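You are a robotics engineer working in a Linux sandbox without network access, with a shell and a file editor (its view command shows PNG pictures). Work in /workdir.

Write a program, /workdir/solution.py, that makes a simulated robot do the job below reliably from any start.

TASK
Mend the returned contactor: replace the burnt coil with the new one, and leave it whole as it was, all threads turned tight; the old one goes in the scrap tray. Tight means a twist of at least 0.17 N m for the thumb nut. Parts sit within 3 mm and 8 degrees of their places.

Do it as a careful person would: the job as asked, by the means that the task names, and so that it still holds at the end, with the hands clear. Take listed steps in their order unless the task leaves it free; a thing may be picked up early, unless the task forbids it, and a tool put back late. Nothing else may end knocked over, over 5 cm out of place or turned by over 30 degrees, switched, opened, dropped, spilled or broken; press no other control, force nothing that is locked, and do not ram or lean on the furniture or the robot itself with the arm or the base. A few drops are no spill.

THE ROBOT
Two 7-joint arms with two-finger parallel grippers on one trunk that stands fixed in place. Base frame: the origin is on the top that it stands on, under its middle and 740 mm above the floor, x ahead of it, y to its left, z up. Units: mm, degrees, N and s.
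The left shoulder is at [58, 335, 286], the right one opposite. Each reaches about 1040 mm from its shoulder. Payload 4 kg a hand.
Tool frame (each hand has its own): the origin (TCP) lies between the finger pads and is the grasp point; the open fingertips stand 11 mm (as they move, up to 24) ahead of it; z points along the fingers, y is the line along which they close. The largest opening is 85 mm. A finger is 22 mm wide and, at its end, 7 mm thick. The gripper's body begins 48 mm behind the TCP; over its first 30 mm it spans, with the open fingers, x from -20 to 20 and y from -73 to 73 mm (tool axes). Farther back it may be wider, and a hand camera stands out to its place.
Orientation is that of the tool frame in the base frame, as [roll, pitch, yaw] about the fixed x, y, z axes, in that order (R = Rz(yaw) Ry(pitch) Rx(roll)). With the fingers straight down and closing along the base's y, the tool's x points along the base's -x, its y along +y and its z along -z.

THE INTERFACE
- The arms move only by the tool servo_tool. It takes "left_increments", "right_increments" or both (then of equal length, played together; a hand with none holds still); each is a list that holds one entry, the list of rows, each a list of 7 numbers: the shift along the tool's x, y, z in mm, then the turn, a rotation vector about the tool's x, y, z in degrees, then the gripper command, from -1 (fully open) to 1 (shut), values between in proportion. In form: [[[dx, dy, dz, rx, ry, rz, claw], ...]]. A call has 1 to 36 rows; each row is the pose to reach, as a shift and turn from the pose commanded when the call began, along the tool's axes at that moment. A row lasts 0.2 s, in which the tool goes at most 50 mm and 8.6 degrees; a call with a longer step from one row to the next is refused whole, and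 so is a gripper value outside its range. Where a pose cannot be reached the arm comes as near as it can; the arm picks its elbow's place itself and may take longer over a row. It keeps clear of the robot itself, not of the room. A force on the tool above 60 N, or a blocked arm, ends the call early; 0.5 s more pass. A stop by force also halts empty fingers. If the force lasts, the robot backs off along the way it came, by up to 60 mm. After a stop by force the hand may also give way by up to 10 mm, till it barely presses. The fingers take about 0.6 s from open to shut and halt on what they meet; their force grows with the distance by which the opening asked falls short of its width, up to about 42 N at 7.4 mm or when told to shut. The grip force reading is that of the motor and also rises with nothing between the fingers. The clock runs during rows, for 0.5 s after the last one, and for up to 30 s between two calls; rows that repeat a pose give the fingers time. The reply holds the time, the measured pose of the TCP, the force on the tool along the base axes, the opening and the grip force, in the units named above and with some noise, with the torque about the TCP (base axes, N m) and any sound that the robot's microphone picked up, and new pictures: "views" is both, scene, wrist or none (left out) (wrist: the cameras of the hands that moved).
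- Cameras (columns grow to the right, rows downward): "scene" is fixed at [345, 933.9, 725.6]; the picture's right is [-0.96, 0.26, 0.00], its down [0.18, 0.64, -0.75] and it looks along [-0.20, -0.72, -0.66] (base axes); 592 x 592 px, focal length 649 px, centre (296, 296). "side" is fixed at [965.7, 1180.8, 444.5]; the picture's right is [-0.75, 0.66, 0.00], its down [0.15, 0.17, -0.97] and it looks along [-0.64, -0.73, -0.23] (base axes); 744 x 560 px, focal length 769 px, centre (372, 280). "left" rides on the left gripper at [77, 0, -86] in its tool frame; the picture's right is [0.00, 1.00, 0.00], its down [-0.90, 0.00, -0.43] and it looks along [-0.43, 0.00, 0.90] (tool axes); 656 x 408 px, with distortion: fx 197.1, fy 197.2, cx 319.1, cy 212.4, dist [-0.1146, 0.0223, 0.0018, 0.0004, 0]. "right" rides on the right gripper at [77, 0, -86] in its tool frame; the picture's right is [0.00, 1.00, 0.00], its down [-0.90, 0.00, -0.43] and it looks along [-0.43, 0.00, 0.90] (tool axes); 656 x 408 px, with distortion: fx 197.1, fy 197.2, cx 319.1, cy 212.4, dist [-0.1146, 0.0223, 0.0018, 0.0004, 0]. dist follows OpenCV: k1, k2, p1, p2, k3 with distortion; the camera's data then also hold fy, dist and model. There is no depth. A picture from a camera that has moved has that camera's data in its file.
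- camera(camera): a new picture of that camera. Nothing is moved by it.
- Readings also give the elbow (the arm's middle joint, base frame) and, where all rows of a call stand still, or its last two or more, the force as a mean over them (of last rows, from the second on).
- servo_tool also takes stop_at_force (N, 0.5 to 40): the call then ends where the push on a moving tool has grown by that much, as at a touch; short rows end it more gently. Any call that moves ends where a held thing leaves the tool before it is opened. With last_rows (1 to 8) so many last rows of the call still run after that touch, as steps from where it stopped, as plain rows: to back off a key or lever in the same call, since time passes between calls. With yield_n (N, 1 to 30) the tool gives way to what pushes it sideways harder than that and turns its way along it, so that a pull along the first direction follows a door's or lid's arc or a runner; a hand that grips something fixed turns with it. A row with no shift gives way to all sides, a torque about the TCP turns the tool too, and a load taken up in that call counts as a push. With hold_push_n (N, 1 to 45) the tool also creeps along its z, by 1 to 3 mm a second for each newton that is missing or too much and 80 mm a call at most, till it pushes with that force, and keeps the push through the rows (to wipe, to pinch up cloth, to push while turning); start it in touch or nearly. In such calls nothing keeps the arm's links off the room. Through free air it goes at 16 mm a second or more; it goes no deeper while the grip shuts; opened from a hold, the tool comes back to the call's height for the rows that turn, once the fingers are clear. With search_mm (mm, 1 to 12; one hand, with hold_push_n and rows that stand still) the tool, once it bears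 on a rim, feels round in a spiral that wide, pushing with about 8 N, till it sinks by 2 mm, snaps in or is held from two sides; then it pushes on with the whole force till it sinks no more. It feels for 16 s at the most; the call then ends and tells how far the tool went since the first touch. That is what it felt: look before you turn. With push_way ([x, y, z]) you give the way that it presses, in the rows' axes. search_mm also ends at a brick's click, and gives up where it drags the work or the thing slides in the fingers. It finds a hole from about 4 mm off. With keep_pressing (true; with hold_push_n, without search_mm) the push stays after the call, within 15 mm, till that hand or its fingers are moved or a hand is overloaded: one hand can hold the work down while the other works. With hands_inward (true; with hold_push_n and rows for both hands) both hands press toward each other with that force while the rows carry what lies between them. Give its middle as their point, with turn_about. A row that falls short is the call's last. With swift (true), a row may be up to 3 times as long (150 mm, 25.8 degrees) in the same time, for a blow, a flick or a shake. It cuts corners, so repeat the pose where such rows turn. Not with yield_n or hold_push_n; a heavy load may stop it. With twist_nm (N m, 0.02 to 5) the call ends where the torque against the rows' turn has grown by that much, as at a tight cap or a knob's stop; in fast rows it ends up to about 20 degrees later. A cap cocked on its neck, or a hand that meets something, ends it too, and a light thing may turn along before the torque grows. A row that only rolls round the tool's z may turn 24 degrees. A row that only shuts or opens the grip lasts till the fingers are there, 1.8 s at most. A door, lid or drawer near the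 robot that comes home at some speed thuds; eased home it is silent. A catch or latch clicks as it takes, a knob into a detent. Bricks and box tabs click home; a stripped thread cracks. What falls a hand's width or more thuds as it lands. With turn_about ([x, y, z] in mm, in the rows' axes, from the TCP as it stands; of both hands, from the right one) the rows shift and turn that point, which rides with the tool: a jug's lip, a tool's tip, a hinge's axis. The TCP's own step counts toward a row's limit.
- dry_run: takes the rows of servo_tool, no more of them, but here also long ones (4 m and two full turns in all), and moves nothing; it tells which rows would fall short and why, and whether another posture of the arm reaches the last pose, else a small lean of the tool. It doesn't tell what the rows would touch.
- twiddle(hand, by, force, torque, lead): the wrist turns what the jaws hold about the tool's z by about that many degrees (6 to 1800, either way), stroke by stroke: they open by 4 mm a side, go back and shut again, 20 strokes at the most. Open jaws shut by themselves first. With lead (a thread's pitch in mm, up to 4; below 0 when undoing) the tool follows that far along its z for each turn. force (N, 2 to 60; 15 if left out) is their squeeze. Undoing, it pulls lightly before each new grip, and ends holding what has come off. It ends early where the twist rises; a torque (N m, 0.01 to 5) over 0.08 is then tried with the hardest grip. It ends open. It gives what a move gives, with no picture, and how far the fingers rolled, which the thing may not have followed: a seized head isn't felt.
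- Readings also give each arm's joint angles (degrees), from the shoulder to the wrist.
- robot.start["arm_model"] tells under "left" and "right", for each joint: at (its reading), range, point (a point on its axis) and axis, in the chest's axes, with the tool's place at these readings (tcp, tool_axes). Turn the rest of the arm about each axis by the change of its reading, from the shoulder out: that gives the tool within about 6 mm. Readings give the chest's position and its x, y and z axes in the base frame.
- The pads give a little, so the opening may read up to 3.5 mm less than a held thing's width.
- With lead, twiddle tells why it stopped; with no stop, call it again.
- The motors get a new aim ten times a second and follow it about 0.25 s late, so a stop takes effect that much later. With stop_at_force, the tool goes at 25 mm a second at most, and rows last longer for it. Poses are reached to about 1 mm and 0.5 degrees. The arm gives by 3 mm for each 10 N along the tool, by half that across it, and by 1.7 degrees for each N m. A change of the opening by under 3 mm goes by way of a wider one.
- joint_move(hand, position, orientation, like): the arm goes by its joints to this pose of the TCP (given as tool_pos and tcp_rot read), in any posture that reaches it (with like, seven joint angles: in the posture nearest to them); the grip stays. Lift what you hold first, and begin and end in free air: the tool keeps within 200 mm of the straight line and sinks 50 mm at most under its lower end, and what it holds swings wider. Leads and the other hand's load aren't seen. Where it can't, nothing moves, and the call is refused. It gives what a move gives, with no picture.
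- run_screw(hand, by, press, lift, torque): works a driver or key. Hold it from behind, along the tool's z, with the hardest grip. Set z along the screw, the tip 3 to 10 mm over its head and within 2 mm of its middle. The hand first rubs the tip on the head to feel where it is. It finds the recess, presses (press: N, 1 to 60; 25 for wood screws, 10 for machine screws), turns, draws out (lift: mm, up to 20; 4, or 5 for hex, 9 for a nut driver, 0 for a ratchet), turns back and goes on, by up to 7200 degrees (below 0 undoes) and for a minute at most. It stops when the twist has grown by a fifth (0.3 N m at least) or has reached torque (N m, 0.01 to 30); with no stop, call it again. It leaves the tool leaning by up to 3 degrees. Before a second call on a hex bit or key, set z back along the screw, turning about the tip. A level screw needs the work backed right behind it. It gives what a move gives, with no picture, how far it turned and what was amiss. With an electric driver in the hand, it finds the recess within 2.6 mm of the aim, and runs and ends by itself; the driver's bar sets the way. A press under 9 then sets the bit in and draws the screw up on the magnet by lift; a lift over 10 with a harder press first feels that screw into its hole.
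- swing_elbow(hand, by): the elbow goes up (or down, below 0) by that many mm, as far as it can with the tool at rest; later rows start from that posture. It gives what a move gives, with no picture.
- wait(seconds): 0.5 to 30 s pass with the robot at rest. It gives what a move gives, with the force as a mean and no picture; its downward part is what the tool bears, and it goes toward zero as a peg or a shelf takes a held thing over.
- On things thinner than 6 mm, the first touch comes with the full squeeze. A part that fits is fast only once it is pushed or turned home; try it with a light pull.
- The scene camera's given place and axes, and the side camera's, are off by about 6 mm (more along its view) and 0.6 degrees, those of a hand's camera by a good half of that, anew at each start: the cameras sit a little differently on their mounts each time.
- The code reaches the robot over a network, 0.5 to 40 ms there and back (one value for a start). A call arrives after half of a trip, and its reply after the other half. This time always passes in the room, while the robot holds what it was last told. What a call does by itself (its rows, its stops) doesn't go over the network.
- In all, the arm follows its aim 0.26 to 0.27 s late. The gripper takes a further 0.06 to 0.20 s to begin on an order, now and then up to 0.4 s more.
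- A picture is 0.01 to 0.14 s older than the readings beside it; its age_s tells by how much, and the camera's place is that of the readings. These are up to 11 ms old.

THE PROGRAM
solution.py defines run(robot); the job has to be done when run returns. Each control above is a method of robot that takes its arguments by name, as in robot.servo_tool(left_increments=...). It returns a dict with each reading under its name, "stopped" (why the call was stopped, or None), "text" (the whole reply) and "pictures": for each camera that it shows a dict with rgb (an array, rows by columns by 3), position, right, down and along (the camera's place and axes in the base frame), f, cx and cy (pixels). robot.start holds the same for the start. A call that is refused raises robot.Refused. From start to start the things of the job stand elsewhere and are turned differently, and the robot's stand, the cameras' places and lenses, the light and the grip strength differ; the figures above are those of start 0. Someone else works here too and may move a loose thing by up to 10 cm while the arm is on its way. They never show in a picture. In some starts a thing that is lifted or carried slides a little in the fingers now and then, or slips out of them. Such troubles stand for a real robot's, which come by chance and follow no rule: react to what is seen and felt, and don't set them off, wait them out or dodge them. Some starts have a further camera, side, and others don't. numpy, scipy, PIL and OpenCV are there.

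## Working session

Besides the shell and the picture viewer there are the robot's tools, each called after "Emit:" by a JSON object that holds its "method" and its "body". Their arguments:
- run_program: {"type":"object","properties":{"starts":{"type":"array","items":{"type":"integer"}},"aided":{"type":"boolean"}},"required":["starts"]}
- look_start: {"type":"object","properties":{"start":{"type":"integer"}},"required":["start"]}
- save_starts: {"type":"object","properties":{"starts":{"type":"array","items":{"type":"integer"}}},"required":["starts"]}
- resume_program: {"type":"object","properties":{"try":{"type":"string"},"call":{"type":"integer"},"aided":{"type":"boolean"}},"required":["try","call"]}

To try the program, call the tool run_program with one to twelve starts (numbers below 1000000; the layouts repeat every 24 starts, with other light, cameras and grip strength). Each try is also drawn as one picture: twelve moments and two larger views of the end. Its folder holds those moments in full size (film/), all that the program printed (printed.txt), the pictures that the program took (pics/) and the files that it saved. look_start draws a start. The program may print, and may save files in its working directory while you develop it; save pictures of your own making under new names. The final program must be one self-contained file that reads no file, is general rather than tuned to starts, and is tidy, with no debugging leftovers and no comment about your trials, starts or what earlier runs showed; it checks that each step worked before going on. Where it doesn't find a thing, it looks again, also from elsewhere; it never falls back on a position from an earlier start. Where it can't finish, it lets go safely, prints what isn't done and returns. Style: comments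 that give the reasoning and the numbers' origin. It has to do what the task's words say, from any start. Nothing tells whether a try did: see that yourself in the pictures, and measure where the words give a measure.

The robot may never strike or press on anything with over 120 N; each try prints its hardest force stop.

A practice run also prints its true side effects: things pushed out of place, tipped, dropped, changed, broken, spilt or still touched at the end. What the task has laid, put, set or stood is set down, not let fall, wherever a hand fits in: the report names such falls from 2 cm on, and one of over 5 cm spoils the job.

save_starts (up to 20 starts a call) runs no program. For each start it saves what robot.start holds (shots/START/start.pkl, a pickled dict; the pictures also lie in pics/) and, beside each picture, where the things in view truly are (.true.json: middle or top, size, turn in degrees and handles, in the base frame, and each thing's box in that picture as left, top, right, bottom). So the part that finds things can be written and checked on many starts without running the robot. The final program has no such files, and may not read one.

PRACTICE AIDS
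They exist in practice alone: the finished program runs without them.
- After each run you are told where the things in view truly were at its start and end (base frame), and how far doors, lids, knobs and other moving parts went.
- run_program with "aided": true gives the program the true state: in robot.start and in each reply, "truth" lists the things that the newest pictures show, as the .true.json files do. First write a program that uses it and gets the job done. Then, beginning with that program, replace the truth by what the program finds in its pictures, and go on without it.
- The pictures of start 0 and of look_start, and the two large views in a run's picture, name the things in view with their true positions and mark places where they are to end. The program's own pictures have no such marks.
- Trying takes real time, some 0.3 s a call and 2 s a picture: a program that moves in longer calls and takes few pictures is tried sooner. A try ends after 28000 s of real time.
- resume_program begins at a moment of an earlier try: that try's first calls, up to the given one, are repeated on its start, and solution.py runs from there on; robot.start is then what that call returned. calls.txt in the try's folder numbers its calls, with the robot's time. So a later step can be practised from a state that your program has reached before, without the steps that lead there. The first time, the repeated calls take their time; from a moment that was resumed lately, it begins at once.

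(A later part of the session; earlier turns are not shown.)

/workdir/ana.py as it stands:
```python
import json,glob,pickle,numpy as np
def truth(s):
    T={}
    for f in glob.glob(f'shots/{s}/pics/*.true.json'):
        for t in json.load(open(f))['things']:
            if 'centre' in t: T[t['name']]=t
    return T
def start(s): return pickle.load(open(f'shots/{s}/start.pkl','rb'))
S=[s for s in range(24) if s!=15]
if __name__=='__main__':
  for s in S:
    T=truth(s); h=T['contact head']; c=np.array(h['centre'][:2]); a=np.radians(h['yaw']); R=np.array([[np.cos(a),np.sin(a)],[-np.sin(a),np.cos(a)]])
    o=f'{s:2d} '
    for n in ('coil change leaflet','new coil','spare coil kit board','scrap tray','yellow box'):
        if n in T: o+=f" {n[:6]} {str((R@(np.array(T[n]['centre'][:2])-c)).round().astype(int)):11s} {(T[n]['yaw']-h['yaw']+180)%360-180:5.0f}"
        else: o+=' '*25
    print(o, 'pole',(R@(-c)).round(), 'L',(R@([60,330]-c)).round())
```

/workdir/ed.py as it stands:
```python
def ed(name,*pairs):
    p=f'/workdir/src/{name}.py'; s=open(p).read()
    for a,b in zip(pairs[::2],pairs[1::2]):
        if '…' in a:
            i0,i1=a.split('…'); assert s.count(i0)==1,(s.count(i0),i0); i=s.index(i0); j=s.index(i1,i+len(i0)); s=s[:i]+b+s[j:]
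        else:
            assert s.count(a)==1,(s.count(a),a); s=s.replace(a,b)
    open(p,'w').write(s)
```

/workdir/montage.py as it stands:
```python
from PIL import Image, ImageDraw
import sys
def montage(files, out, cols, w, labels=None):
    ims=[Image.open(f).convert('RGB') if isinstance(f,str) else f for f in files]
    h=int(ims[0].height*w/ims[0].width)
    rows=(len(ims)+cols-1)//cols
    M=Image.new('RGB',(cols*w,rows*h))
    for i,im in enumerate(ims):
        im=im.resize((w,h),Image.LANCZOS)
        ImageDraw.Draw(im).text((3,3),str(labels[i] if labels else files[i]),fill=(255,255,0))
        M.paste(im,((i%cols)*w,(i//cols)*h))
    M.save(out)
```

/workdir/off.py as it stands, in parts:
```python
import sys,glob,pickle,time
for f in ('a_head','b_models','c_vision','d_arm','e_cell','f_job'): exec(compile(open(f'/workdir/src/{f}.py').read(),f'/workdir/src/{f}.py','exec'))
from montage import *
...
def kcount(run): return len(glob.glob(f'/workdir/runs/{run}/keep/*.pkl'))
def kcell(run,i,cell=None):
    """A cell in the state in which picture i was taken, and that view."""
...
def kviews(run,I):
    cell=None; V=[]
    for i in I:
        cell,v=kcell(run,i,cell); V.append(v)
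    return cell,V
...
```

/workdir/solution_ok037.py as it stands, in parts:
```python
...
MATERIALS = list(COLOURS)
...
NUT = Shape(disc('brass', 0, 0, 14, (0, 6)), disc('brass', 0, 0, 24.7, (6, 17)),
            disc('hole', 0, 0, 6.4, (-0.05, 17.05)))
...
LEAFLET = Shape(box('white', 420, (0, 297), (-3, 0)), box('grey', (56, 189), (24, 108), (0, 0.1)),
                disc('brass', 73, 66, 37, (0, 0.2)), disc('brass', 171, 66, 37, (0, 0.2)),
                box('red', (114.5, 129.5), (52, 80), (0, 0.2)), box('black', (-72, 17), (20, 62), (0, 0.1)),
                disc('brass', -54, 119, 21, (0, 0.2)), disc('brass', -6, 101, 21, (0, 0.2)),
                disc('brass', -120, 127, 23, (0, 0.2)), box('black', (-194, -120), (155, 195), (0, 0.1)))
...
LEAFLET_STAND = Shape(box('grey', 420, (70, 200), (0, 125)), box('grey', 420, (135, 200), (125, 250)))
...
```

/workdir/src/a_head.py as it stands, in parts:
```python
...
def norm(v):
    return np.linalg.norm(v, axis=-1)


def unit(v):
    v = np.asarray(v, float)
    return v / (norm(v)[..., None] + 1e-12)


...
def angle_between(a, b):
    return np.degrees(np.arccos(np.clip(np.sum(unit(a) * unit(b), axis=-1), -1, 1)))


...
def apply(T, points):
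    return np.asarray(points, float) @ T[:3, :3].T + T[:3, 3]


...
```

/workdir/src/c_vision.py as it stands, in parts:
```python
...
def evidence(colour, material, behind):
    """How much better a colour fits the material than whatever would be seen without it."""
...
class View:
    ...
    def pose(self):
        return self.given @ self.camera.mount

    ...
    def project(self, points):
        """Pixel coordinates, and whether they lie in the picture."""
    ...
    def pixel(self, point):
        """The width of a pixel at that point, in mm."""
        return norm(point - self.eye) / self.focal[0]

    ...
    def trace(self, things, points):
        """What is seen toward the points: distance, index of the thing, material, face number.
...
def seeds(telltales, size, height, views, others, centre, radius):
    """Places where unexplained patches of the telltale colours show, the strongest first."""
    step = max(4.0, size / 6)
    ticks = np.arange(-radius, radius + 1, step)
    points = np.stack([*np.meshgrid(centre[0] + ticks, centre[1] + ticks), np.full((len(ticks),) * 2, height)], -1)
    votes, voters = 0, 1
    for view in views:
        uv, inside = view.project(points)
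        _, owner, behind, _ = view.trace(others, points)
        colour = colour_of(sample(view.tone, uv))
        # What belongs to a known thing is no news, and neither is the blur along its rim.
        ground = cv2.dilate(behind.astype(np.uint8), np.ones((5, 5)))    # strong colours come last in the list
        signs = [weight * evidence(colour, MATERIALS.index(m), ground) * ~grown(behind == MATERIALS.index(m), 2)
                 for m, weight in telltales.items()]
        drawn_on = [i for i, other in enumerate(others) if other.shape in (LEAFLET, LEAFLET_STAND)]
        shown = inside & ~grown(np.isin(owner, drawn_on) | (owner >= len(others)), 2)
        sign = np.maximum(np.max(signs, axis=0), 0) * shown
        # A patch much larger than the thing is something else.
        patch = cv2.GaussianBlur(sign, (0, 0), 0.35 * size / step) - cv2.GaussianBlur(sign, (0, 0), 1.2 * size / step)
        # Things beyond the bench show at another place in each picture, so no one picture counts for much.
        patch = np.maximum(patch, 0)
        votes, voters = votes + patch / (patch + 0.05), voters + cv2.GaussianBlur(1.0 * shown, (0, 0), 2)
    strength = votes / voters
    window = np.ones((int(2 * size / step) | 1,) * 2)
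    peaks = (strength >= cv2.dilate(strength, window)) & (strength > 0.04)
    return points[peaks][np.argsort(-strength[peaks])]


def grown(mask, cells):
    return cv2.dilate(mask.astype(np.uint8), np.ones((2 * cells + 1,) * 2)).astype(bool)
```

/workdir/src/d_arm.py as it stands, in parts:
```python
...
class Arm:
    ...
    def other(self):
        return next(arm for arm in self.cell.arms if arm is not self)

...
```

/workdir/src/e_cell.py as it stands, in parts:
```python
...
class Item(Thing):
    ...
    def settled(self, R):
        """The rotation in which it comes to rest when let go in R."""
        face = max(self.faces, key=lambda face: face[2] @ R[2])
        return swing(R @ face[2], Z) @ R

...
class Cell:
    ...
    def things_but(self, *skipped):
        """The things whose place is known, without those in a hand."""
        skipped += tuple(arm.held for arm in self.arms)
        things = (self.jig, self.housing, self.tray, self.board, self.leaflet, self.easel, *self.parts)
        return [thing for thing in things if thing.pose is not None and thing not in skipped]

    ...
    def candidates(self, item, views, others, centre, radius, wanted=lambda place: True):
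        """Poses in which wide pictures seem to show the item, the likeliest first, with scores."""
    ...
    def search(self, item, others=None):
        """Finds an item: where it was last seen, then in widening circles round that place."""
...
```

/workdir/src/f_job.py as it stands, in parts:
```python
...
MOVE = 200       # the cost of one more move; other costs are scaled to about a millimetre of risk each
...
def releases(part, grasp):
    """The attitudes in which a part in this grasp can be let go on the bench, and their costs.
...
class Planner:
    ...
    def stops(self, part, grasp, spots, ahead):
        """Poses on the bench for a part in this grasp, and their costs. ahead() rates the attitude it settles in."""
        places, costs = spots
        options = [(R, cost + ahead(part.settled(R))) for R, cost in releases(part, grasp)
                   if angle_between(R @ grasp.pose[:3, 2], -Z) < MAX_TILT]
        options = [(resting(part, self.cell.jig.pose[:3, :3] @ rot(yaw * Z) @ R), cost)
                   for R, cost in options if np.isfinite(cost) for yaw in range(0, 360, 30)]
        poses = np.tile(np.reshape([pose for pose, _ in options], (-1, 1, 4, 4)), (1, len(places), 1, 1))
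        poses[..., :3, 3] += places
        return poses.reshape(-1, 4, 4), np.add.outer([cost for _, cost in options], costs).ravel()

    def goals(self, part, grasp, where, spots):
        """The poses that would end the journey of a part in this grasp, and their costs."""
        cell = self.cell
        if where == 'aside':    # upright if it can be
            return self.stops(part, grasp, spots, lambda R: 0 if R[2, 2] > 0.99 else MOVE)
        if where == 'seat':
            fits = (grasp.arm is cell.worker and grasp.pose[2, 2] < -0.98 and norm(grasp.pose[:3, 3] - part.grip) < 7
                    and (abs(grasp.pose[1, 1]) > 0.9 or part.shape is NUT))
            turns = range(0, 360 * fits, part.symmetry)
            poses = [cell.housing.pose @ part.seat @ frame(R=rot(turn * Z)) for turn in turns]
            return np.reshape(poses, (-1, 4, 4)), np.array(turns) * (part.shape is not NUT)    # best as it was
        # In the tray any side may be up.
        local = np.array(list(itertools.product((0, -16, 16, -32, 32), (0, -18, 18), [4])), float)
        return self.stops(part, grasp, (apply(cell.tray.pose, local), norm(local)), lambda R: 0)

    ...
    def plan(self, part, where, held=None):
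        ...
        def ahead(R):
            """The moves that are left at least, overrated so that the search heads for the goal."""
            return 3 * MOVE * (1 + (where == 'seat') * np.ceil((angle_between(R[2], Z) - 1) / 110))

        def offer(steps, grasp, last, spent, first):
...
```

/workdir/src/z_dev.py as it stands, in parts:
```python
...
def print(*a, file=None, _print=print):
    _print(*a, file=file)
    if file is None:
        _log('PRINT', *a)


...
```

```bash
cd /workdir; tail -qn1 runs/038_*/log.txt; grep -E "FORCED|candidates|recognise ->|> examine|> look_at" runs/038_start72/log.txt | awk '$1>200' | cut -c1-210 | head -70
```

```text
 872.1    42c END 208 MB
1490.4   141c END 489 MB
1009.1    46c END 213 MB
1784.8   131c END 576 MB
 792.2    62c END 222 MB
1266.0    78c END 578 MB
 223.7    23c     PRINT FORCED DROP thumb nut from [  8.9 135.  128.6]
 234.4    23c     > examine(thumb nut, [  9.3 136.2  10. ], list11)
 234.4    23c       > look_at([  9.3 136.2  10. ], 75, 3)
 261.2    25c       < recognise -> [[  9.3 134.9 129.6] yaw 89.7 tilt 5.1, -0.18]  [1.2c]
 261.2    25c       > look_at([  9.3 136.2   0. ], 220, 2)
 274.9    26c       = candidates(thumb nut, views[26, 27, 28], list11, [  9.3 136.2   0. ], 400, <function Cell.search.<locals>.fresh at 0x7f4ac9c5fc40>) -> 1.88@[ 378.6 -124.2]/-133 0.99@[361.7 -74.8]/-97 0.98
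 274.9    26c       > examine(thumb nut, [ 372.3 -118.5   12.2], list11)
 274.9    26c         > look_at([ 372.3 -118.5   12.2], 75, 3)
 287.0    28c         < recognise -> [[ 393.3 -142.    35.3] yaw -167.7 tilt 85.1, -0.10]  [1.0c]
 287.0    28c       > examine(thumb nut, [109.7 174.8  72. ], list11)
 287.0    28c         > look_at([109.7 174.8  72. ], 75, 3)
 299.6    30c         < recognise -> [[137.2 170.   29.8] yaw -92.4 tilt 90.9, 0.26]  [1.6c]
 299.6    30c       > examine(thumb nut, [355.3 -74.5  10.8], list11)
 299.6    30c         > look_at([355.3 -74.5  10.8], 75, 3)
 310.4    31c         < recognise -> [[ 337.8 -103.1   25.9] yaw -104.9 tilt 96.0, -0.30]  [1.1c]
 310.4    31c       > examine(thumb nut, [354.9 -72.8  10.8], list11)
 310.4    31c         > look_at([354.9 -72.8  10.8], 75, 3)
 320.8    32c         < recognise -> [[331.8 -75.6  24. ] yaw -88.0 tilt 88.0, -0.30]  [1.0c]
 320.8    32c       > look_at([   8.4 -103.8    0. ], 220, 2)
 337.5    33c       = candidates(thumb nut, views[41, 42], list11, [   8.4 -103.8    0. ], 400, <function Cell.search.<locals>.fresh at 0x7f4ac9c5fc40>) -> 0.42@[  75.3 -103.8]/27 0.35@[144.  139.5]/63 0.00@[15
 337.5    33c       > examine(thumb nut, [  79.3 -111.3   12.2], list11)
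 337.5    33c         > look_at([  79.3 -111.3   12.2], 75, 3)
 352.0    34c         < recognise -> [[  78.1 -117.6   40.6] yaw -21.2 tilt 125.9, -1.03]  [1.0c]
 352.0    34c       > examine(thumb nut, [149.9 137.1  10.8], list11)
 352.0    34c         > look_at([149.9 137.1  10.8], 75, 3)
 370.7    36c         < recognise -> [[166.6 147.    9.7] yaw -87.3 tilt 78.0, 0.08]  [1.3c]
 370.7    36c       > look_at([ 10.2 376.2  -0. ], 220, 2)
 379.3    36c       = candidates(thumb nut, views[49, 50], list11, [ 10.2 376.2  -0. ], 400, <function Cell.search.<locals>.fresh at 0x7f4ac9c5fc40>) -> 2.96@[-41.6 611.6]/-177 2.03@[365.6 -38.4]/-157 1.77@[435
 379.3    36c       > examine(thumb nut, [-42.4 618.   10.8], list11)
 379.3    36c         > look_at([-42.4 618.   10.8], 75, 3)
 392.7    37c         < recognise -> [[-52.1 638.5  12.2] yaw -89.1 tilt 90.0, 0.44]  [1.1c]
 392.7    37c       > examine(thumb nut, [362.7 -32.8  10.8], list11)
 392.7    37c         > look_at([362.7 -32.8  10.8], 75, 3)
 412.7    39c         < recognise -> [[366.2  -0.5  12.2] yaw -90.3 tilt 90.0, -0.24]  [1.1c]
 412.7    39c       > examine(thumb nut, [434.5  -4.5  12.2], list11)
 412.7    39c         > look_at([434.5  -4.5  12.2], 75, 3)
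 427.7    40c         < recognise -> [[432.7  -1.9  39.7] yaw -120.9 tilt 125.0, -0.30]  [1.0c]
 427.7    40c       > look_at([249.3 135.3   0. ], 220, 2)
 441.6    40c       = candidates(thumb nut, views[60, 61], list11, [249.3 135.3   0. ], 400, <function Cell.search.<locals>.fresh at 0x7f4ac9c5fc40>) -> 1.09@[138.2 179.9]/-93 0.41@[263.3 516.1]/123 0.36@[  67.
 441.6    40c       > examine(thumb nut, [129.7 180.3  12.2], list11)
 441.6    40c         > look_at([129.7 180.3  12.2], 75, 3)
 456.3    42c         < recognise -> [[149.6 152.6  54.9] yaw 103.0 tilt 73.8, 0.32]  [1.5c]
 456.3    42c       > examine(thumb nut, [268.4 520.   10.8], list11)
 456.3    42c         > look_at([268.4 520.   10.8], 75, 3)
 471.6    43c         < recognise -> [[278.6 489.6  12.2] yaw -94.3 tilt 90.0, -0.23]  [1.0c]
 471.6    43c       > examine(thumb nut, [  73.9 -109.4   12.2], list11)
 471.6    43c         > look_at([  73.9 -109.4   12.2], 75, 3)
 490.3    45c         < recognise -> [[  72.  -105.1    9. ] yaw 113.2 tilt 97.3, -0.45]  [1.1c]
 490.3    45c       > look_at([-198.1  257.    -0. ], 220, 2)
 522.3    46c       = candidates(thumb nut, views[71, 72], list11, [-198.1  257.    -0. ], 400, <function Cell.search.<locals>.fresh at 0x7f4ac9c5fc40>) ->   [0.1c]
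 522.3    46c       > look_at([-199.   17.   -0.], 220, 2)
 538.3    47c       = candidates(thumb nut, views[73, 74], list11, [-199.   17.   -0.], 400, <function Cell.search.<locals>.fresh at 0x7f4ac9c5fc40>) ->   [0.0c]
 538.3    47c       > look_at([178.4 -34.1   0. ], 220, 2)
 555.4    47c       = candidates(thumb nut, views[75, 76], list11, [178.4 -34.1   0. ], 400, <function Cell.search.<locals>.fresh at 0x7f4ac9c5fc40>) -> 2.44@[ 435.8 -141.1]/-77 2.44@[ 433.9 -140.9]/-77 2.35@[ 
 555.4    47c       > examine(thumb nut, [ 429.7 -143.    10.8], list11)
 555.4    47c         > look_at([ 429.7 -143.    10.8], 75, 3)
 567.4    49c         < recognise -> [[ 450.1 -159.7   12.2] yaw 61.2 tilt 90.0, -0.02]  [1.0c]
 567.4    49c       > examine(thumb nut, [ 427.9 -142.9   10.8], list11)
 567.4    49c         > look_at([ 427.9 -142.9   10.8], 75, 3)
 578.0    50c         < recognise -> [[ 424.5 -123.6   33.7] yaw 93.9 tilt 85.7, -0.32]  [1.0c]
 578.0    50c       > look_at([179.6 305.3  -0. ], 220, 2)
 618.8    53c       = candidates(thumb nut, views[83, 84], list11, [179.6 305.3  -0. ], 400, <function Cell.search.<locals>.fresh at 0x7f4ac9c5fc40>) -> 1.28@[-58.  632.7]/43 1.23@[-44.3 615.5]/-157 0.50@[133.8
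 618.8    53c       > examine(thumb nut, [-53.3 628.4  10.8], list11)
 618.8    53c         > look_at([-53.3 628.4  10.8], 75, 3)
 633.0    54c         < recognise -> [[-52.1 640.2  10.7] yaw 111.6 tilt 81.5, 0.71]  [1.0c]
 633.0    54c       > examine(thumb nut, [127.  498.5  12.2], list11)
 633.0    54c         > look_at([127.  498.5  12.2], 75, 3)
 649.3    55c         < recognise -> [[100.7 511.9   7.2] yaw -62.3 tilt 90.6, -0.11]  [1.0c]
 649.3    55c       > look_at([   7.6 -313.8    0. ], 220, 2)
 668.4    56c       = candidates(thumb nut, views[91, 92], list11, [   7.6 -313.8    0. ], 400, <function Cell.search.<locals>.fresh at 0x7f4ac9c5fc40>) ->   [0.0c]
```

View /workdir/runs/038_start72/film.png

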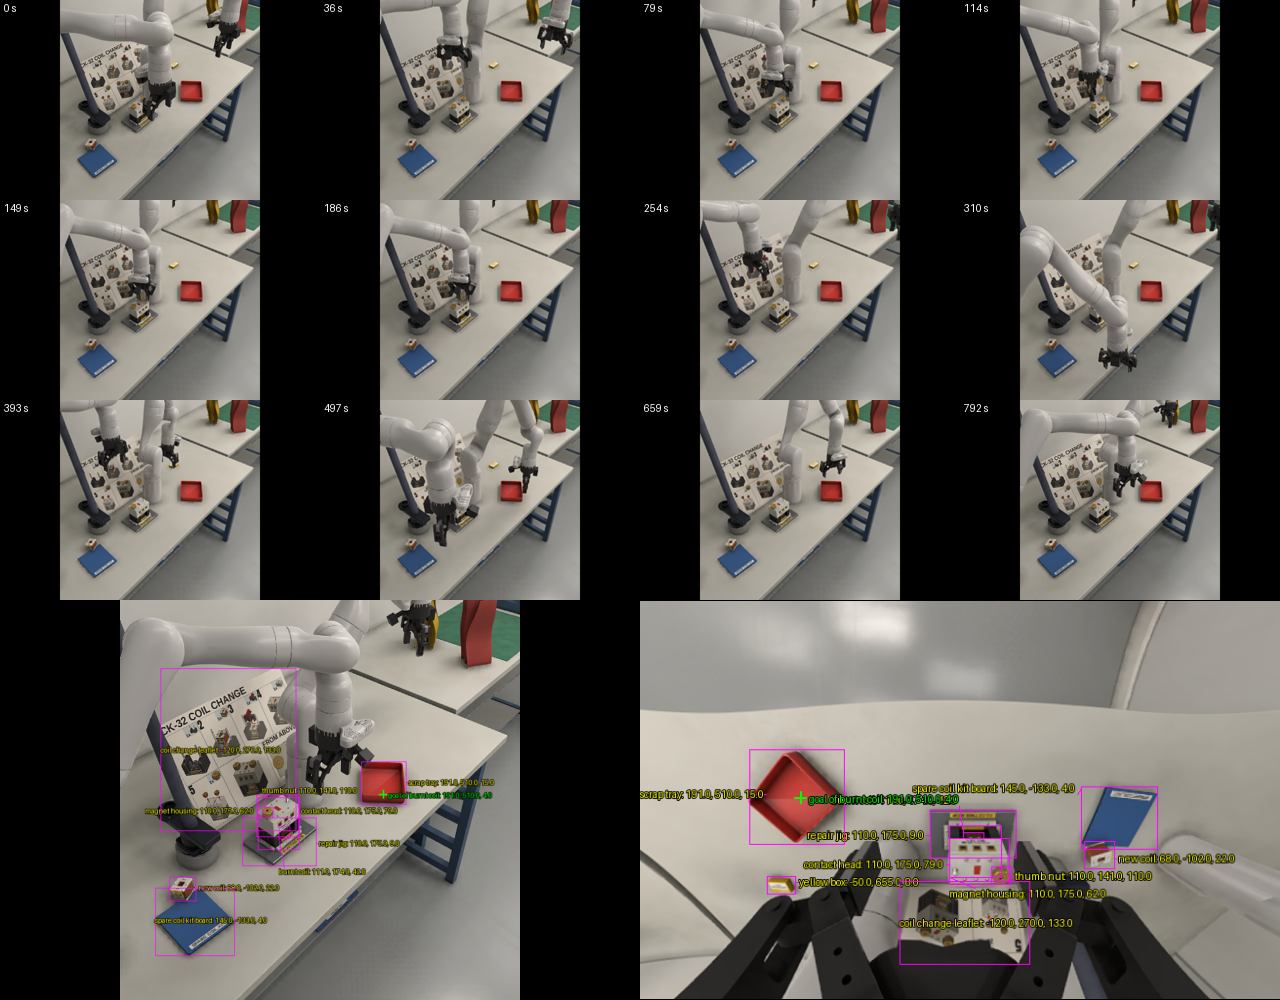

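```bash
cd /workdir && cat > t26.py <<'EOF'
from off import *
run='038_start72'; P=np.array([-1,47,11.])
ims=[];labs=[]
cell=None
for i in range(23,kcount(run)):
    cell,v=kcell(run,i,cell)
    uv,ins=v.project(P)
    if not ins: continue
    seen=[t for t in (v.truth or []) if t['name']=='thumb nut' and norm(np.array(t['centre'])-P)<8]
    d,o,_,_=v.trace([],P[None])
    if seen:
        h=55/v.pixel(P); k=200/(2*h); M=np.array([[k,0,100-k*uv[0]],[0,k,100-k*uv[1]]])
        ims.append(Image.fromarray(cv2.warpAffine(v.rgb,M,(200,200),flags=cv2.INTER_CUBIC))); labs.append(f'{i} {v.tag[:8]} o{o[0]} {norm(v.eye-P):.0f}')
print(len(ims)); montage(ims[:24],'/workdir/pics/m.png',6,200,labs)
EOF
python3 t26.py
```

```text
47
```

View /workdir/pics/m.png

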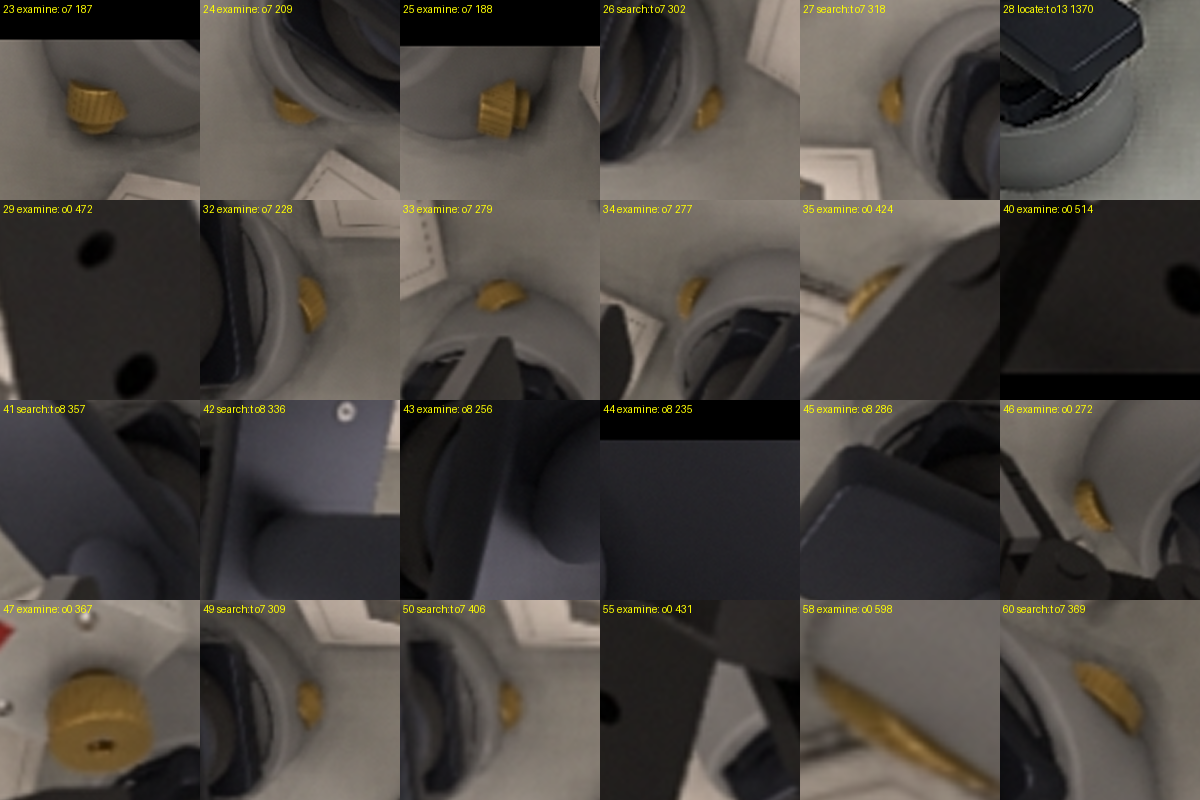

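```bash
cd /workdir && grep -E "FORCED|< locate|= plan|slipped out of the fingers\.$" runs/038_start53/log.txt | cut -c1-260; echo; for r in runs/036_* runs/038_*; do python3 - $r <<'EOF'
import sys,re,numpy as np
L=open(sys.argv[1]+'/log.txt').read().splitlines()
for i,l in enumerate(L):
    if 'FORCED DROP' in l:
        name=re.search(r'DROP (.*) from',l)[1]; p=np.array(re.search(r'\[(.*)\]',l)[1].split(),float)
        nx=[x for x in L[i:] if '< locate' in x and name in x][:1]
        e=np.array(re.search(r'c=\[(.*?)\]',nx[0])[1].split(),float) if nx else None
        print(sys.argv[1][5:],name,'z',p[2].round(),'went',None if e is None else np.linalg.norm((e-p)[:2]).round(), end=' | ')
print()
EOF
done
```

```text
 216.4    21c   = plan(thumb nut, aside, Grasp(left at [ 0.2  0.5 27.2] y=[ 1.  -0.3  0. ] z=[ 0. -0. -1.] w=24.7 o=39)) -> Step(Grasp(left at [ 0.2  0.5 27.2] y=[ 1.  -0.3  0. ] z=[ 0. -0. -1.] w=24.7 o=39) -> [ -61.4 -173.9    1.5] yaw 89.6 tilt 12.0 last=Tr
 385.4    23c   = plan(thumb nut, aside, Grasp(left at [-0.4 -0.1 29.5] y=[ 0.2 -1.  -0. ] z=[-0.  0. -1.] w=24.7 o=39)) -> Step(Grasp(left at [-0.4 -0.1 29.5] y=[ 0.2 -1.  -0. ] z=[-0.  0. -1.] w=24.7 o=39) -> [ -41.  -113.7    1.5] yaw 119.7 tilt 12.0 last=T
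 390.3    23c PRINT Trying again: the thumb nut slipped out of the fingers.
 528.7    34c   < locate -> None thumb nut: c=[-172.2  -52.6    8.5] yaw -135.0 tilt 180.0 | err [ 0.8 -0.6 -0.5] dyaw 173.0 true tilt 180 [11.1c]
 528.7    34c   = plan(head, aside, None) -> Step(Grasp(left at [ 0.  0. 36.] y=[0. 1. 0.] z=[-0.1  0.  -1. ] w=56.2 o=78) -> [-31.4 169.7  17.9] yaw 29.9 tilt 24.0 last=True) head: c=[  59.6 -175.    79.1] yaw 90.5 tilt 0.0 | err [-1.4 -0.   0.1] dyaw 0.5 tru
 609.0    41c   < locate -> None head: c=[-52.4 157.4  23.1] yaw 30.2 tilt 0.0 | err [ 0.6 -0.6  0.1] dyaw 0.2 true tilt 0 [1.7c]
 609.0    42c   = plan(armature, aside, None) -> Step(Grasp(left at [ 0.  0. 40.] y=[0. 1. 0.] z=[-0.1  0.  -1. ] w=45.6 o=68) -> [ 200.5 -175.2    0. ] yaw 119.9 tilt 0.0 last=True) armature: c=[  61.2 -174.9   70.1] yaw 89.8 tilt 0.0 | err [0.2 0.1 0.1] dyaw
 655.2    44c   = plan(burnt coil, tray, None) -> Step(Grasp(left at [ 0.  -1.5 33. ] y=[0. 1. 0.] z=[-0.1  0.  -1. ] w=45.0 o=67) -> [134.9  87.3   4.1] yaw -30.1 tilt 0.0 last=True) burnt coil: c=[  62.  -175.5   40.5] yaw 89.9 tilt 0.0 | err [ 0.  -0.5 -0.5
 691.4    49c   = plan(new coil, seat, None) -> Step(Grasp(left at [ 5.6 -1.5 30.7] y=[0. 1. 0.] z=[-0.5  0.  -0.9] w=45.0 o=67) -> [179.7 -74.2   0.1] yaw 29.9 tilt 0.0 last=False) new coil: c=[ 209.  -443.4   14. ] yaw 89.7 tilt 0.3 | err [ 0.   0.6 -2. ] dy
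 724.3    50c   = plan(new coil, seat, None) -> Step(Grasp(left at [ 0.  -1.5 33. ] y=[0. 1. 0.] z=[-0.1  0.  -1. ] w=45.0 o=67) -> [  61.  -175.4   25. ] yaw 89.4 tilt 0.0 last=True) new coil: c=[181.2 -75.2  15.5] yaw 29.8 tilt 0.0 | err [ 0.2 -0.2 -0.5] dya
 760.2    51c   = plan(armature, seat, None) -> Step(Grasp(left at [ 0.  0. 40.] y=[0. 1. 0.] z=[-0.1  0.  -1. ] w=45.6 o=68) -> [  60.8 -175.4   49. ] yaw 90.3 tilt 0.0 last=True) armature: c=[ 200.6 -175.2   21.1] yaw 120.3 tilt 0.0 | err [-0.4 -0.2  0.1] dy
 773.8    52c PRINT Trying again: the armature slipped out of the fingers.
 810.9    58c   < locate -> None armature: c=[ 262.8 -177.    20. ] yaw -136.0 tilt 143.6 | err [-0.2  0.   1. ] dyaw -0.0 true tilt 144 [5.2c]
 810.9    62c   = plan(armature, seat, None) -> Step(Grasp(right at [ 6.6  0.  20.5] y=[-0. -1. -0.] z=[-0.6  0.   0.8] w=45.6 o=68) -> [   1.9 -675.4   25.8] yaw 158.2 tilt 90.0 last=False) armature: c=[ 262.8 -177.    20. ] yaw -136.0 tilt 143.6 | err [-0.2 
 840.0    63c     PRINT FORCED DROP armature from [ 259.7 -213.8  119.7]
 845.0    63c PRINT Trying again: the armature slipped out of the fingers.


036_start27 thumb nut z 148.0 went 1.0 | 
036_start32 armature z 178.0 went 133.0 | 036_start32 thumb nut z 161.0 went 151.0 | 036_start32 thumb nut z 230.0 went None | 
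036_start34 head z 106.0 went None | 036_start34 burnt coil z 64.0 went 317.0 | 036_start34 new coil z 88.0 went 9.0 | 
036_start35 burnt coil z 78.0 went 1.0 | 036_start35 armature z 59.0 went 65.0 | 036_start35 head z 91.0 went 3.0 | 

036_start42 burnt coil z 156.0 went None | 
036_start45 burnt coil z 66.0 went None | 
038_start49 armature z 173.0 went 1.0 | 
038_start53 armature z 120.0 went None | 
038_start56 new coil z 86.0 went 7.0 | 
038_start66 armature z 177.0 went 42.0 | 038_start66 armature z 307.0 went 105.0 | 038_start66 head z 91.0 went 2.0 | 
038_start72 thumb nut z 129.0 went None | 
038_start74 thumb nut z 159.0 went 140.0 | 038_start74 armature z 100.0 went None | 038_start74 burnt coil z 178.0 went 125.0 | 
```

```bash
cd /workdir && grep -E "FORCED|< locate -> None (head|arm)|= plan\((head|arm)" runs/038_start66/log.txt | sed -E 's/Grasp\((\w+) at [^)]*\)/G(\1)/g; s/ \| err.*dyaw/ dyaw/' | cut -c1-230; cat > t27.py <<'EOF'
from off import *
ims=[];labs=[]
for run in ('038_start49','038_start56'):
  cell=None; best={}
  for i in range(4,kcount(run)):
    cell,v=kcell(run,i,cell)
    h=cell.head
    if h.pose is None or any(a.held is h for a in cell.arms): continue
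    for side in (1,-1):
        P=apply(h.pose,(0,28*side,22)); n=h.pose[:3,1]*side
        uv,ins=v.project(P); c=unit(v.eye-P)@n
        if ins and c>.3 and v.trace(cell.things_but(h),P[None])[0][0]>norm(v.eye-P):
            s=c/v.pixel(P)
            if s>best.get(side,(0,))[0]:
                src=v.project(apply(h.pose,[(48*side,28*side,50),(-48*side,28*side,50),(-48*side,28*side,-2),(48*side,28*side,-2)]))[0]
                M=cv2.getPerspectiveTransform(np.float32(src),np.float32([(0,0),(480,0),(480,260),(0,260)]))
                best[side]=(s,Image.fromarray(cv2.warpPerspective(v.rgb,M,(480,260),flags=cv2.INTER_CUBIC)),f'{run} {i} side {side}')
  for s in best.values(): ims.append(s[1]); labs.append(s[2])
montage(ims,'/workdir/pics/m.png',2,480,labs)
EOF
python3 t27.py
```

```text
 350.2    24c   = plan(head, aside, None) -> Step(G(right) -> [-107.3 -189.5    9.2] yaw 120.0 tilt 12.0 last=True) head: c=[ 10.1 175.7  79.1] yaw 90.1 tilt 0.0 dyaw 0.1 true tilt 0 [0.2c]
 406.6    29c   < locate -> None head: c=[-113.9 -176.7   23.1] yaw 120.1 tilt 0.0 dyaw 0.1 true tilt 0 [1.6c]
 406.6    29c   = plan(armature, aside, None) -> Step(G(right) -> [-114.4  175.8    5.3] yaw -0.2 tilt 12.0 last=True) armature: c=[  9.8 176.2  70.1] yaw 90.3 tilt 0.0 dyaw -0.7 true tilt 0 [0.3c]
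 479.6    34c   < locate -> None armature: c=[-103.3  175.9   21.1] yaw -1.1 tilt 0.0 dyaw -0.1 true tilt 0 [3.4c]
 666.6    48c   = plan(armature, seat, None) -> Step(G(right) -> [169.9  -5.    0. ] yaw -0.1 tilt 0.0 last=False) armature: c=[-103.3  175.9   21.1] yaw -1.1 tilt 0.0 dyaw -0.1 true tilt 0 [4.7c]
 702.2    49c   = plan(armature, seat, None) -> Step(G(right) -> [ 10.3 175.7  49. ] yaw 90.1 tilt 0.0 last=True) armature: c=[169.3  -4.6  21.1] yaw -0.3 tilt 0.0 dyaw -0.3 true tilt 0 [0.2c]
 718.4    49c     PRINT FORCED DROP armature from [ 15.3 124.4 177.3]
 740.4    50c   < locate -> None armature: c=[28.  84.  21.1] yaw -78.2 tilt 180.0 dyaw -0.2 true tilt 180 [1.3c]
 740.4    50c   = plan(armature, seat, None) -> None armature: c=[28.  84.  21.1] yaw -78.2 tilt 180.0 dyaw -0.2 true tilt 180 [0.2c]
 790.4    52c   < locate -> None armature: c=[-12.   83.9  21.1] yaw -77.5 tilt 180.0 dyaw 0.5 true tilt 180 [1.4c]
 790.4    52c   = plan(armature, seat, None) -> None armature: c=[-12.   83.9  21.1] yaw -77.5 tilt 180.0 dyaw 0.5 true tilt 180 [0.2c]
 840.4    56c   < locate -> None armature: c=[-55.7  91.6  21.1] yaw -96.2 tilt 180.0 dyaw 0.8 true tilt 180 [2.9c]
 840.4    56c   = plan(armature, seat, None) -> None armature: c=[-55.7  91.6  21.1] yaw -96.2 tilt 180.0 dyaw 0.8 true tilt 180 [0.2c]
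 905.9    58c   < locate -> None armature: c=[-97.1 106.8  21.1] yaw -108.8 tilt 180.0 dyaw 0.2 true tilt 180 [1.4c]
 905.9    67c   = plan(armature, seat, None) -> Step(G(left) -> [-28.8 695.3  42.2] yaw 119.9 tilt 180.0 last=False) armature: c=[-97.1 106.8  21.1] yaw -108.8 tilt 180.0 dyaw 0.2 true tilt 180 [8.9c]
 949.8    72c   = plan(armature, aside, G(left)) -> Step(G(left) -> [-28.9 695.4  42.2] yaw 119.7 tilt 179.7 last=True) armature: c=[289.8 564.5  85.5] yaw 53.4 tilt 178.6 dyaw -0.6 true tilt 178 [0.2c]
 961.9    72c   = plan(armature, aside, G(left)) -> Step(G(left) -> [-28.9 695.4  42.2] yaw 119.7 tilt 179.7 last=True) armature: c=[242.7 615.5 364.7] yaw 66.9 tilt 179.6 dyaw -0.1 true tilt 179 [0.2c]
 967.0    72c   = plan(armature, aside, G(left)) -> Step(G(left) -> [-28.9 695.4  42.2] yaw 119.7 tilt 179.7 last=True) armature: c=[232.7 622.2 365.7] yaw 69.2 tilt 179.7 dyaw 0.2 true tilt 180 [0.2c]
 983.3    81c   = plan(armature, seat, None) -> Step(G(left) -> [-10.5 705.9  25.7] yaw 139.4 tilt 90.0 last=False) armature: c=[-28.5 695.3  21.1] yaw 120.5 tilt 180.0 dyaw 0.5 true tilt 180 [8.5c]
1022.5    89c   = plan(armature, seat, None) -> Step(G(left) -> [169.9  -5.    0. ] yaw -0.1 tilt 0.0 last=False) armature: c=[-29.8 695.   25.7] yaw -125.3 tilt 90.0 dyaw 24.7 true tilt 90 [7.4c]
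1060.9    90c     PRINT FORCED DROP armature from [163.1  73.6 306.6]
1140.1    95c   < locate -> None armature: c=[132.3 -26.7  17.4] yaw -112.8 tilt 62.2 dyaw -179.8 true tilt 64 [5.4c]
1140.1   100c   = plan(armature, seat, None) -> Step(G(left) -> [-45.  704.7   7.6] yaw 59.9 tilt 62.2 last=False) armature: c=[132.3 -26.7  17.4] yaw -112.8 tilt 62.2 dyaw -179.8 true tilt 64 [5.4c]
1199.3   108c   = plan(armature, seat, None) -> Step(G(left) -> [169.9  -5.    0. ] yaw -90.1 tilt 0.0 last=False) armature: c=[-29.5 695.3  17.4] yaw 59.9 tilt 62.2 dyaw 179.9 true tilt 64 [4.2c]
1244.6   109c   = plan(armature, seat, None) -> Step(G(right) -> [ 10.3 175.7  49. ] yaw 90.1 tilt 0.0 last=True) armature: c=[170.   -4.9  21.1] yaw -89.7 tilt 0.0 dyaw -179.7 true tilt 0 [0.3c]
1317.8   113c   < locate -> None armature: c=[220.4  63.   21.1] yaw -87.7 tilt 0.0 dyaw 179.3 true tilt 0 [4.4c]
1317.8   114c   = plan(armature, seat, None) -> Step(G(right) -> [ 10.3 175.7  49. ] yaw 90.1 tilt 0.0 last=True) armature: c=[220.4  63.   21.1] yaw -87.7 tilt 0.0 dyaw 179.3 true tilt 0 [0.3c]
1358.7   116c   = plan(head, seat, None) -> Step(G(right) -> [-110.6 -184.6    0. ] yaw 179.9 tilt 0.0 last=False) head: c=[-113.9 -176.7   23.1] yaw 120.1 tilt 0.0 dyaw 0.1 true tilt 0 [1.4c]
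1393.5   119c   = plan(head, seat, None) -> Step(G(right) -> [  9.8 175.4  56. ] yaw -90.2 tilt 0.0 last=True) head: c=[-109.9 -184.5   23.1] yaw -179.7 tilt 0.0 dyaw 0.3 true tilt 0 [0.2c]
1406.1   119c     PRINT FORCED DROP head from [-110.  -184.5   90.9]
1429.6   121c   < locate -> None head: c=[-109.  -182.4   23.1] yaw 179.0 tilt 0.0 dyaw 0.0 true tilt 0 [1.5c]
1429.6   121c   = plan(head, seat, None) -> Step(G(right) -> [  9.8 175.4  56. ] yaw -90.2 tilt 0.0 last=True) head: c=[-109.  -182.4   23.1] yaw 179.0 tilt 0.0 dyaw 0.0 true tilt 0 [0.2c]
```

View /workdir/pics/m.png

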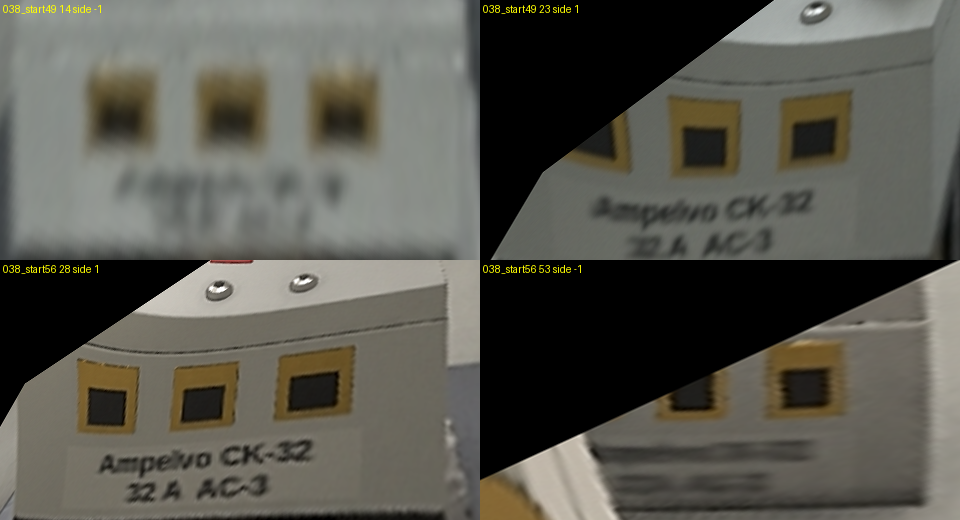

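```bash
cd /workdir && cat > e5.py <<'EOF'
from ed import ed
ed('f_job',
'''        """Poses on the bench for a part in this grasp, and their costs. ahead() rates the attitude it settles in."""
        places, costs = spots
        options = [(R, cost + ahead(part.settled(R))) for R, cost in releases(part, grasp)
''','''        """Poses on the bench for a part in this grasp, and their costs. ahead() rates the attitude it is let go in."""
        places, costs = spots
        options = [(R, cost + ahead(R)) for R, cost in releases(part, grasp)
''',
'''        if where == 'aside':    # upright if it can be
            return self.stops(part, grasp, spots, lambda R: 0 if R[2, 2] > 0.99 else MOVE)
''','''        if where == 'aside':    # if it can be, upright, and so that the same move in reverse brings it back
            return self.stops(part, grasp, spots, lambda R: MOVE * (2 - (part.settled(R)[2, 2] > 0.99) - (R[2, 2] > 0.99)))
''',
'''            return 3 * MOVE * (1 + (where == 'seat') * np.ceil((angle_between(R[2], Z) - 1) / 110))
''','''            return 3 * MOVE * (1 + (where == 'seat') * np.ceil((angle_between(part.settled(R)[2], Z) - 1) / 110))
''')
ed('c_vision',
'''        signs = [weight * evidence(colour…        # A patch much larger''',
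'''        signs = [weight * evidence(colour, MATERIALS.index(m), ground) * ~grown(behind == MATERIALS.index(m), 2)
                 for m, weight in telltales.items()]
        drawn_on = [i for i, other in enumerate(others) if other.shape in (LEAFLET, LEAFLET_STAND)]
        shown = inside & ~grown(np.isin(owner, drawn_on), 2)
        # The robot is white, grey and black, so only bright colours can be told from it.
        robot = grown(owner >= len(others), 2)
        sign = np.maximum(np.max(signs, axis=0), 0) * shown * (~robot | (colour[..., 1:].max(-1) > 0.25))
        shown &= ~robot
''')
EOF
python3 e5.py; (OMP_NUM_THREADS=1 python3 mock.py 0,1,2,3,4,5,6,7,8,9,10 > m1.txt 2>&1 &  OMP_NUM_THREADS=1 python3 mock.py 11,12,13,14,16,17,18,19,20,21,22,23 > m2.txt 2>&1; wait); cat m1.txt m2.txt | sed -E 's/drops 0 nudges 0 //; s/strokes \[[^]]*\] //' | cut -c1-160; cat > t28.py <<'EOF'
from off import *
run='038_start72'
for I in ([26,27,28],[41,42],[49,50],[60,61]):
    cell,V=kviews(run,I); n=cell.nuts[0]
    print(I,[(round(s,2),apply(p,NUT.centre)[:2].round().tolist()) for s,p in cell.candidates(n,V,cell.things_but(n),np.array([9,136,0.]),400)])
EOF
python3 t28.py
```

```text
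0 right ok lifts 11 t 643 cpu 16 tight 3.4 other 26 {} edge [155, 95, 235, 130, 136] len 2850 h [162, 204, 264, 133, 137]
Traceback (most recent call last):
  File "/workdir/mock.py", line 114, in <module>
    print(n,job.cell.worker.name,res,'lifts',r.lifts,'drops',len(r.drops),'nudges',r.nudges,'t',round(r.t),'cpu',round(time.time()-t0),'tight',min(r.tight,defau
                                                                                                                                               ~~~^^^^^^^^^^^^^^
TypeError: '<' not supported between instances of 'NoneType' and 'str'
11 left ok lifts 10 t 557 cpu 3 tight 83.9 other 2 {} edge [185, 235, 235, 235, 235] len 3035 h [137, 137, 137, 130, 137]
12 left ok lifts 10 t 561 cpu 3 tight 74.0 other 1 {} edge [185, 235, 235, 228, 112] len 2965 h [162, 137, 137, 130, 132]
13 right ok lifts 11 t 599 cpu 7 tight -3.1 other 11 {} edge [185, 235, 235, 173, 234] len 2893 h [137, 137, 137, 157, 180]
14 right ok lifts 11 t 623 cpu 11 tight 3.6 other 25 {} edge [185, 115, 95, 163, 235] len 2449 h [162, 137, 139, 141, 270]
16 right ok lifts 11 t 611 cpu 7 tight -2.9 other 11 {} edge [185, 235, 235, 215, 234] len 3574 h [137, 137, 137, 130, 180]
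17 left ok lifts 10 t 561 cpu 3 tight 45.2 other 2 {} edge [185, 235, 235, 235, 235] len 2997 h [137, 137, 137, 130, 137]
18 right ok lifts 11 t 677 cpu 18 tight 6.9 other 27 {} edge [115, 141, 131, 97, 159] len 3755 h [228, 295, 301, 165, 157]
19 left ok lifts 10 t 567 cpu 3 tight 34.5 other 2 {} edge [185, 235, 235, 196, 173] len 2576 h [137, 137, 137, 130, 137]
20 left ok lifts 10 t 569 cpu 3 tight 61.8 other 1 {} edge [185, 235, 235, 235, 235] len 3229 h [137, 137, 132, 130, 137]
21 right ok lifts 11 t 619 cpu 6 tight -3.0 other 26 {} edge [185, 235, 235, 185, 235] len 2800 h [137, 137, 137, 157, 137]
22 right ok lifts 11 t 653 cpu 11 tight -3.1 other 26 {} edge [185, 235, 235, 193, 235] len 4044 h [137, 154, 270, 130, 277]
23 left ok lifts 10 t 569 cpu 4 tight 69.2 other 2 {} edge [185, 235, 215, 234, 235] len 3530 h [137, 154, 137, 130, 137]
[26, 27, 28] [(np.float64(1.55), [-0.0, 47.0]), (np.float64(0.0), [-164.0, 295.0]), (np.float64(0.0), [-208.0, 343.0]), (np.float64(0.0), [-244.0, 223.0]), (np.float64(0.0), [-284.0, 251.0]), (np.float64(0.0), [-276.0, 427.0]), (np.float64(0.0), [-388.0, 319.0]), (np.float64(0.0), [-304.0, 319.0])]
[41, 42] [(np.float64(0.58), [-42.0, 272.0]), (np.float64(0.34), [80.0, -112.0]), (np.float64(0.28), [-51.0, 316.0]), (np.float64(0.18), [132.0, 495.0]), (np.float64(0.02), [348.0, -224.0]), (np.float64(0.02), [347.0, -209.0]), (np.float64(0.0), [384.0, -225.0]), (np.float64(-1.42), [243.0, 291.0])]
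[49, 50] [(np.float64(1.7), [424.0, -4.0]), (np.float64(1.61), [354.0, -39.0]), (np.float64(1.5), [384.0, -36.0]), (np.float64(1.48), [2.0, 47.0]), (np.float64(0.64), [219.0, 446.0]), (np.float64(0.57), [228.0, 452.0]), (np.float64(0.25), [80.0, -105.0]), (np.float64(0.18), [403.0, -59.0])]
[60, 61] [(np.float64(0.71), [0.0, 48.0]), (np.float64(0.02), [-41.0, 267.0]), (np.float64(0.0), [-224.0, 131.0]), (np.float64(0.0), [-192.0, 159.0]), (np.float64(0.0), [-116.0, 371.0]), (np.float64(0.0), [-164.0, 423.0]), (np.float64(0.0), [-116.0, 255.0]), (np.float64(0.0), [-184.0, 115.0])]
```

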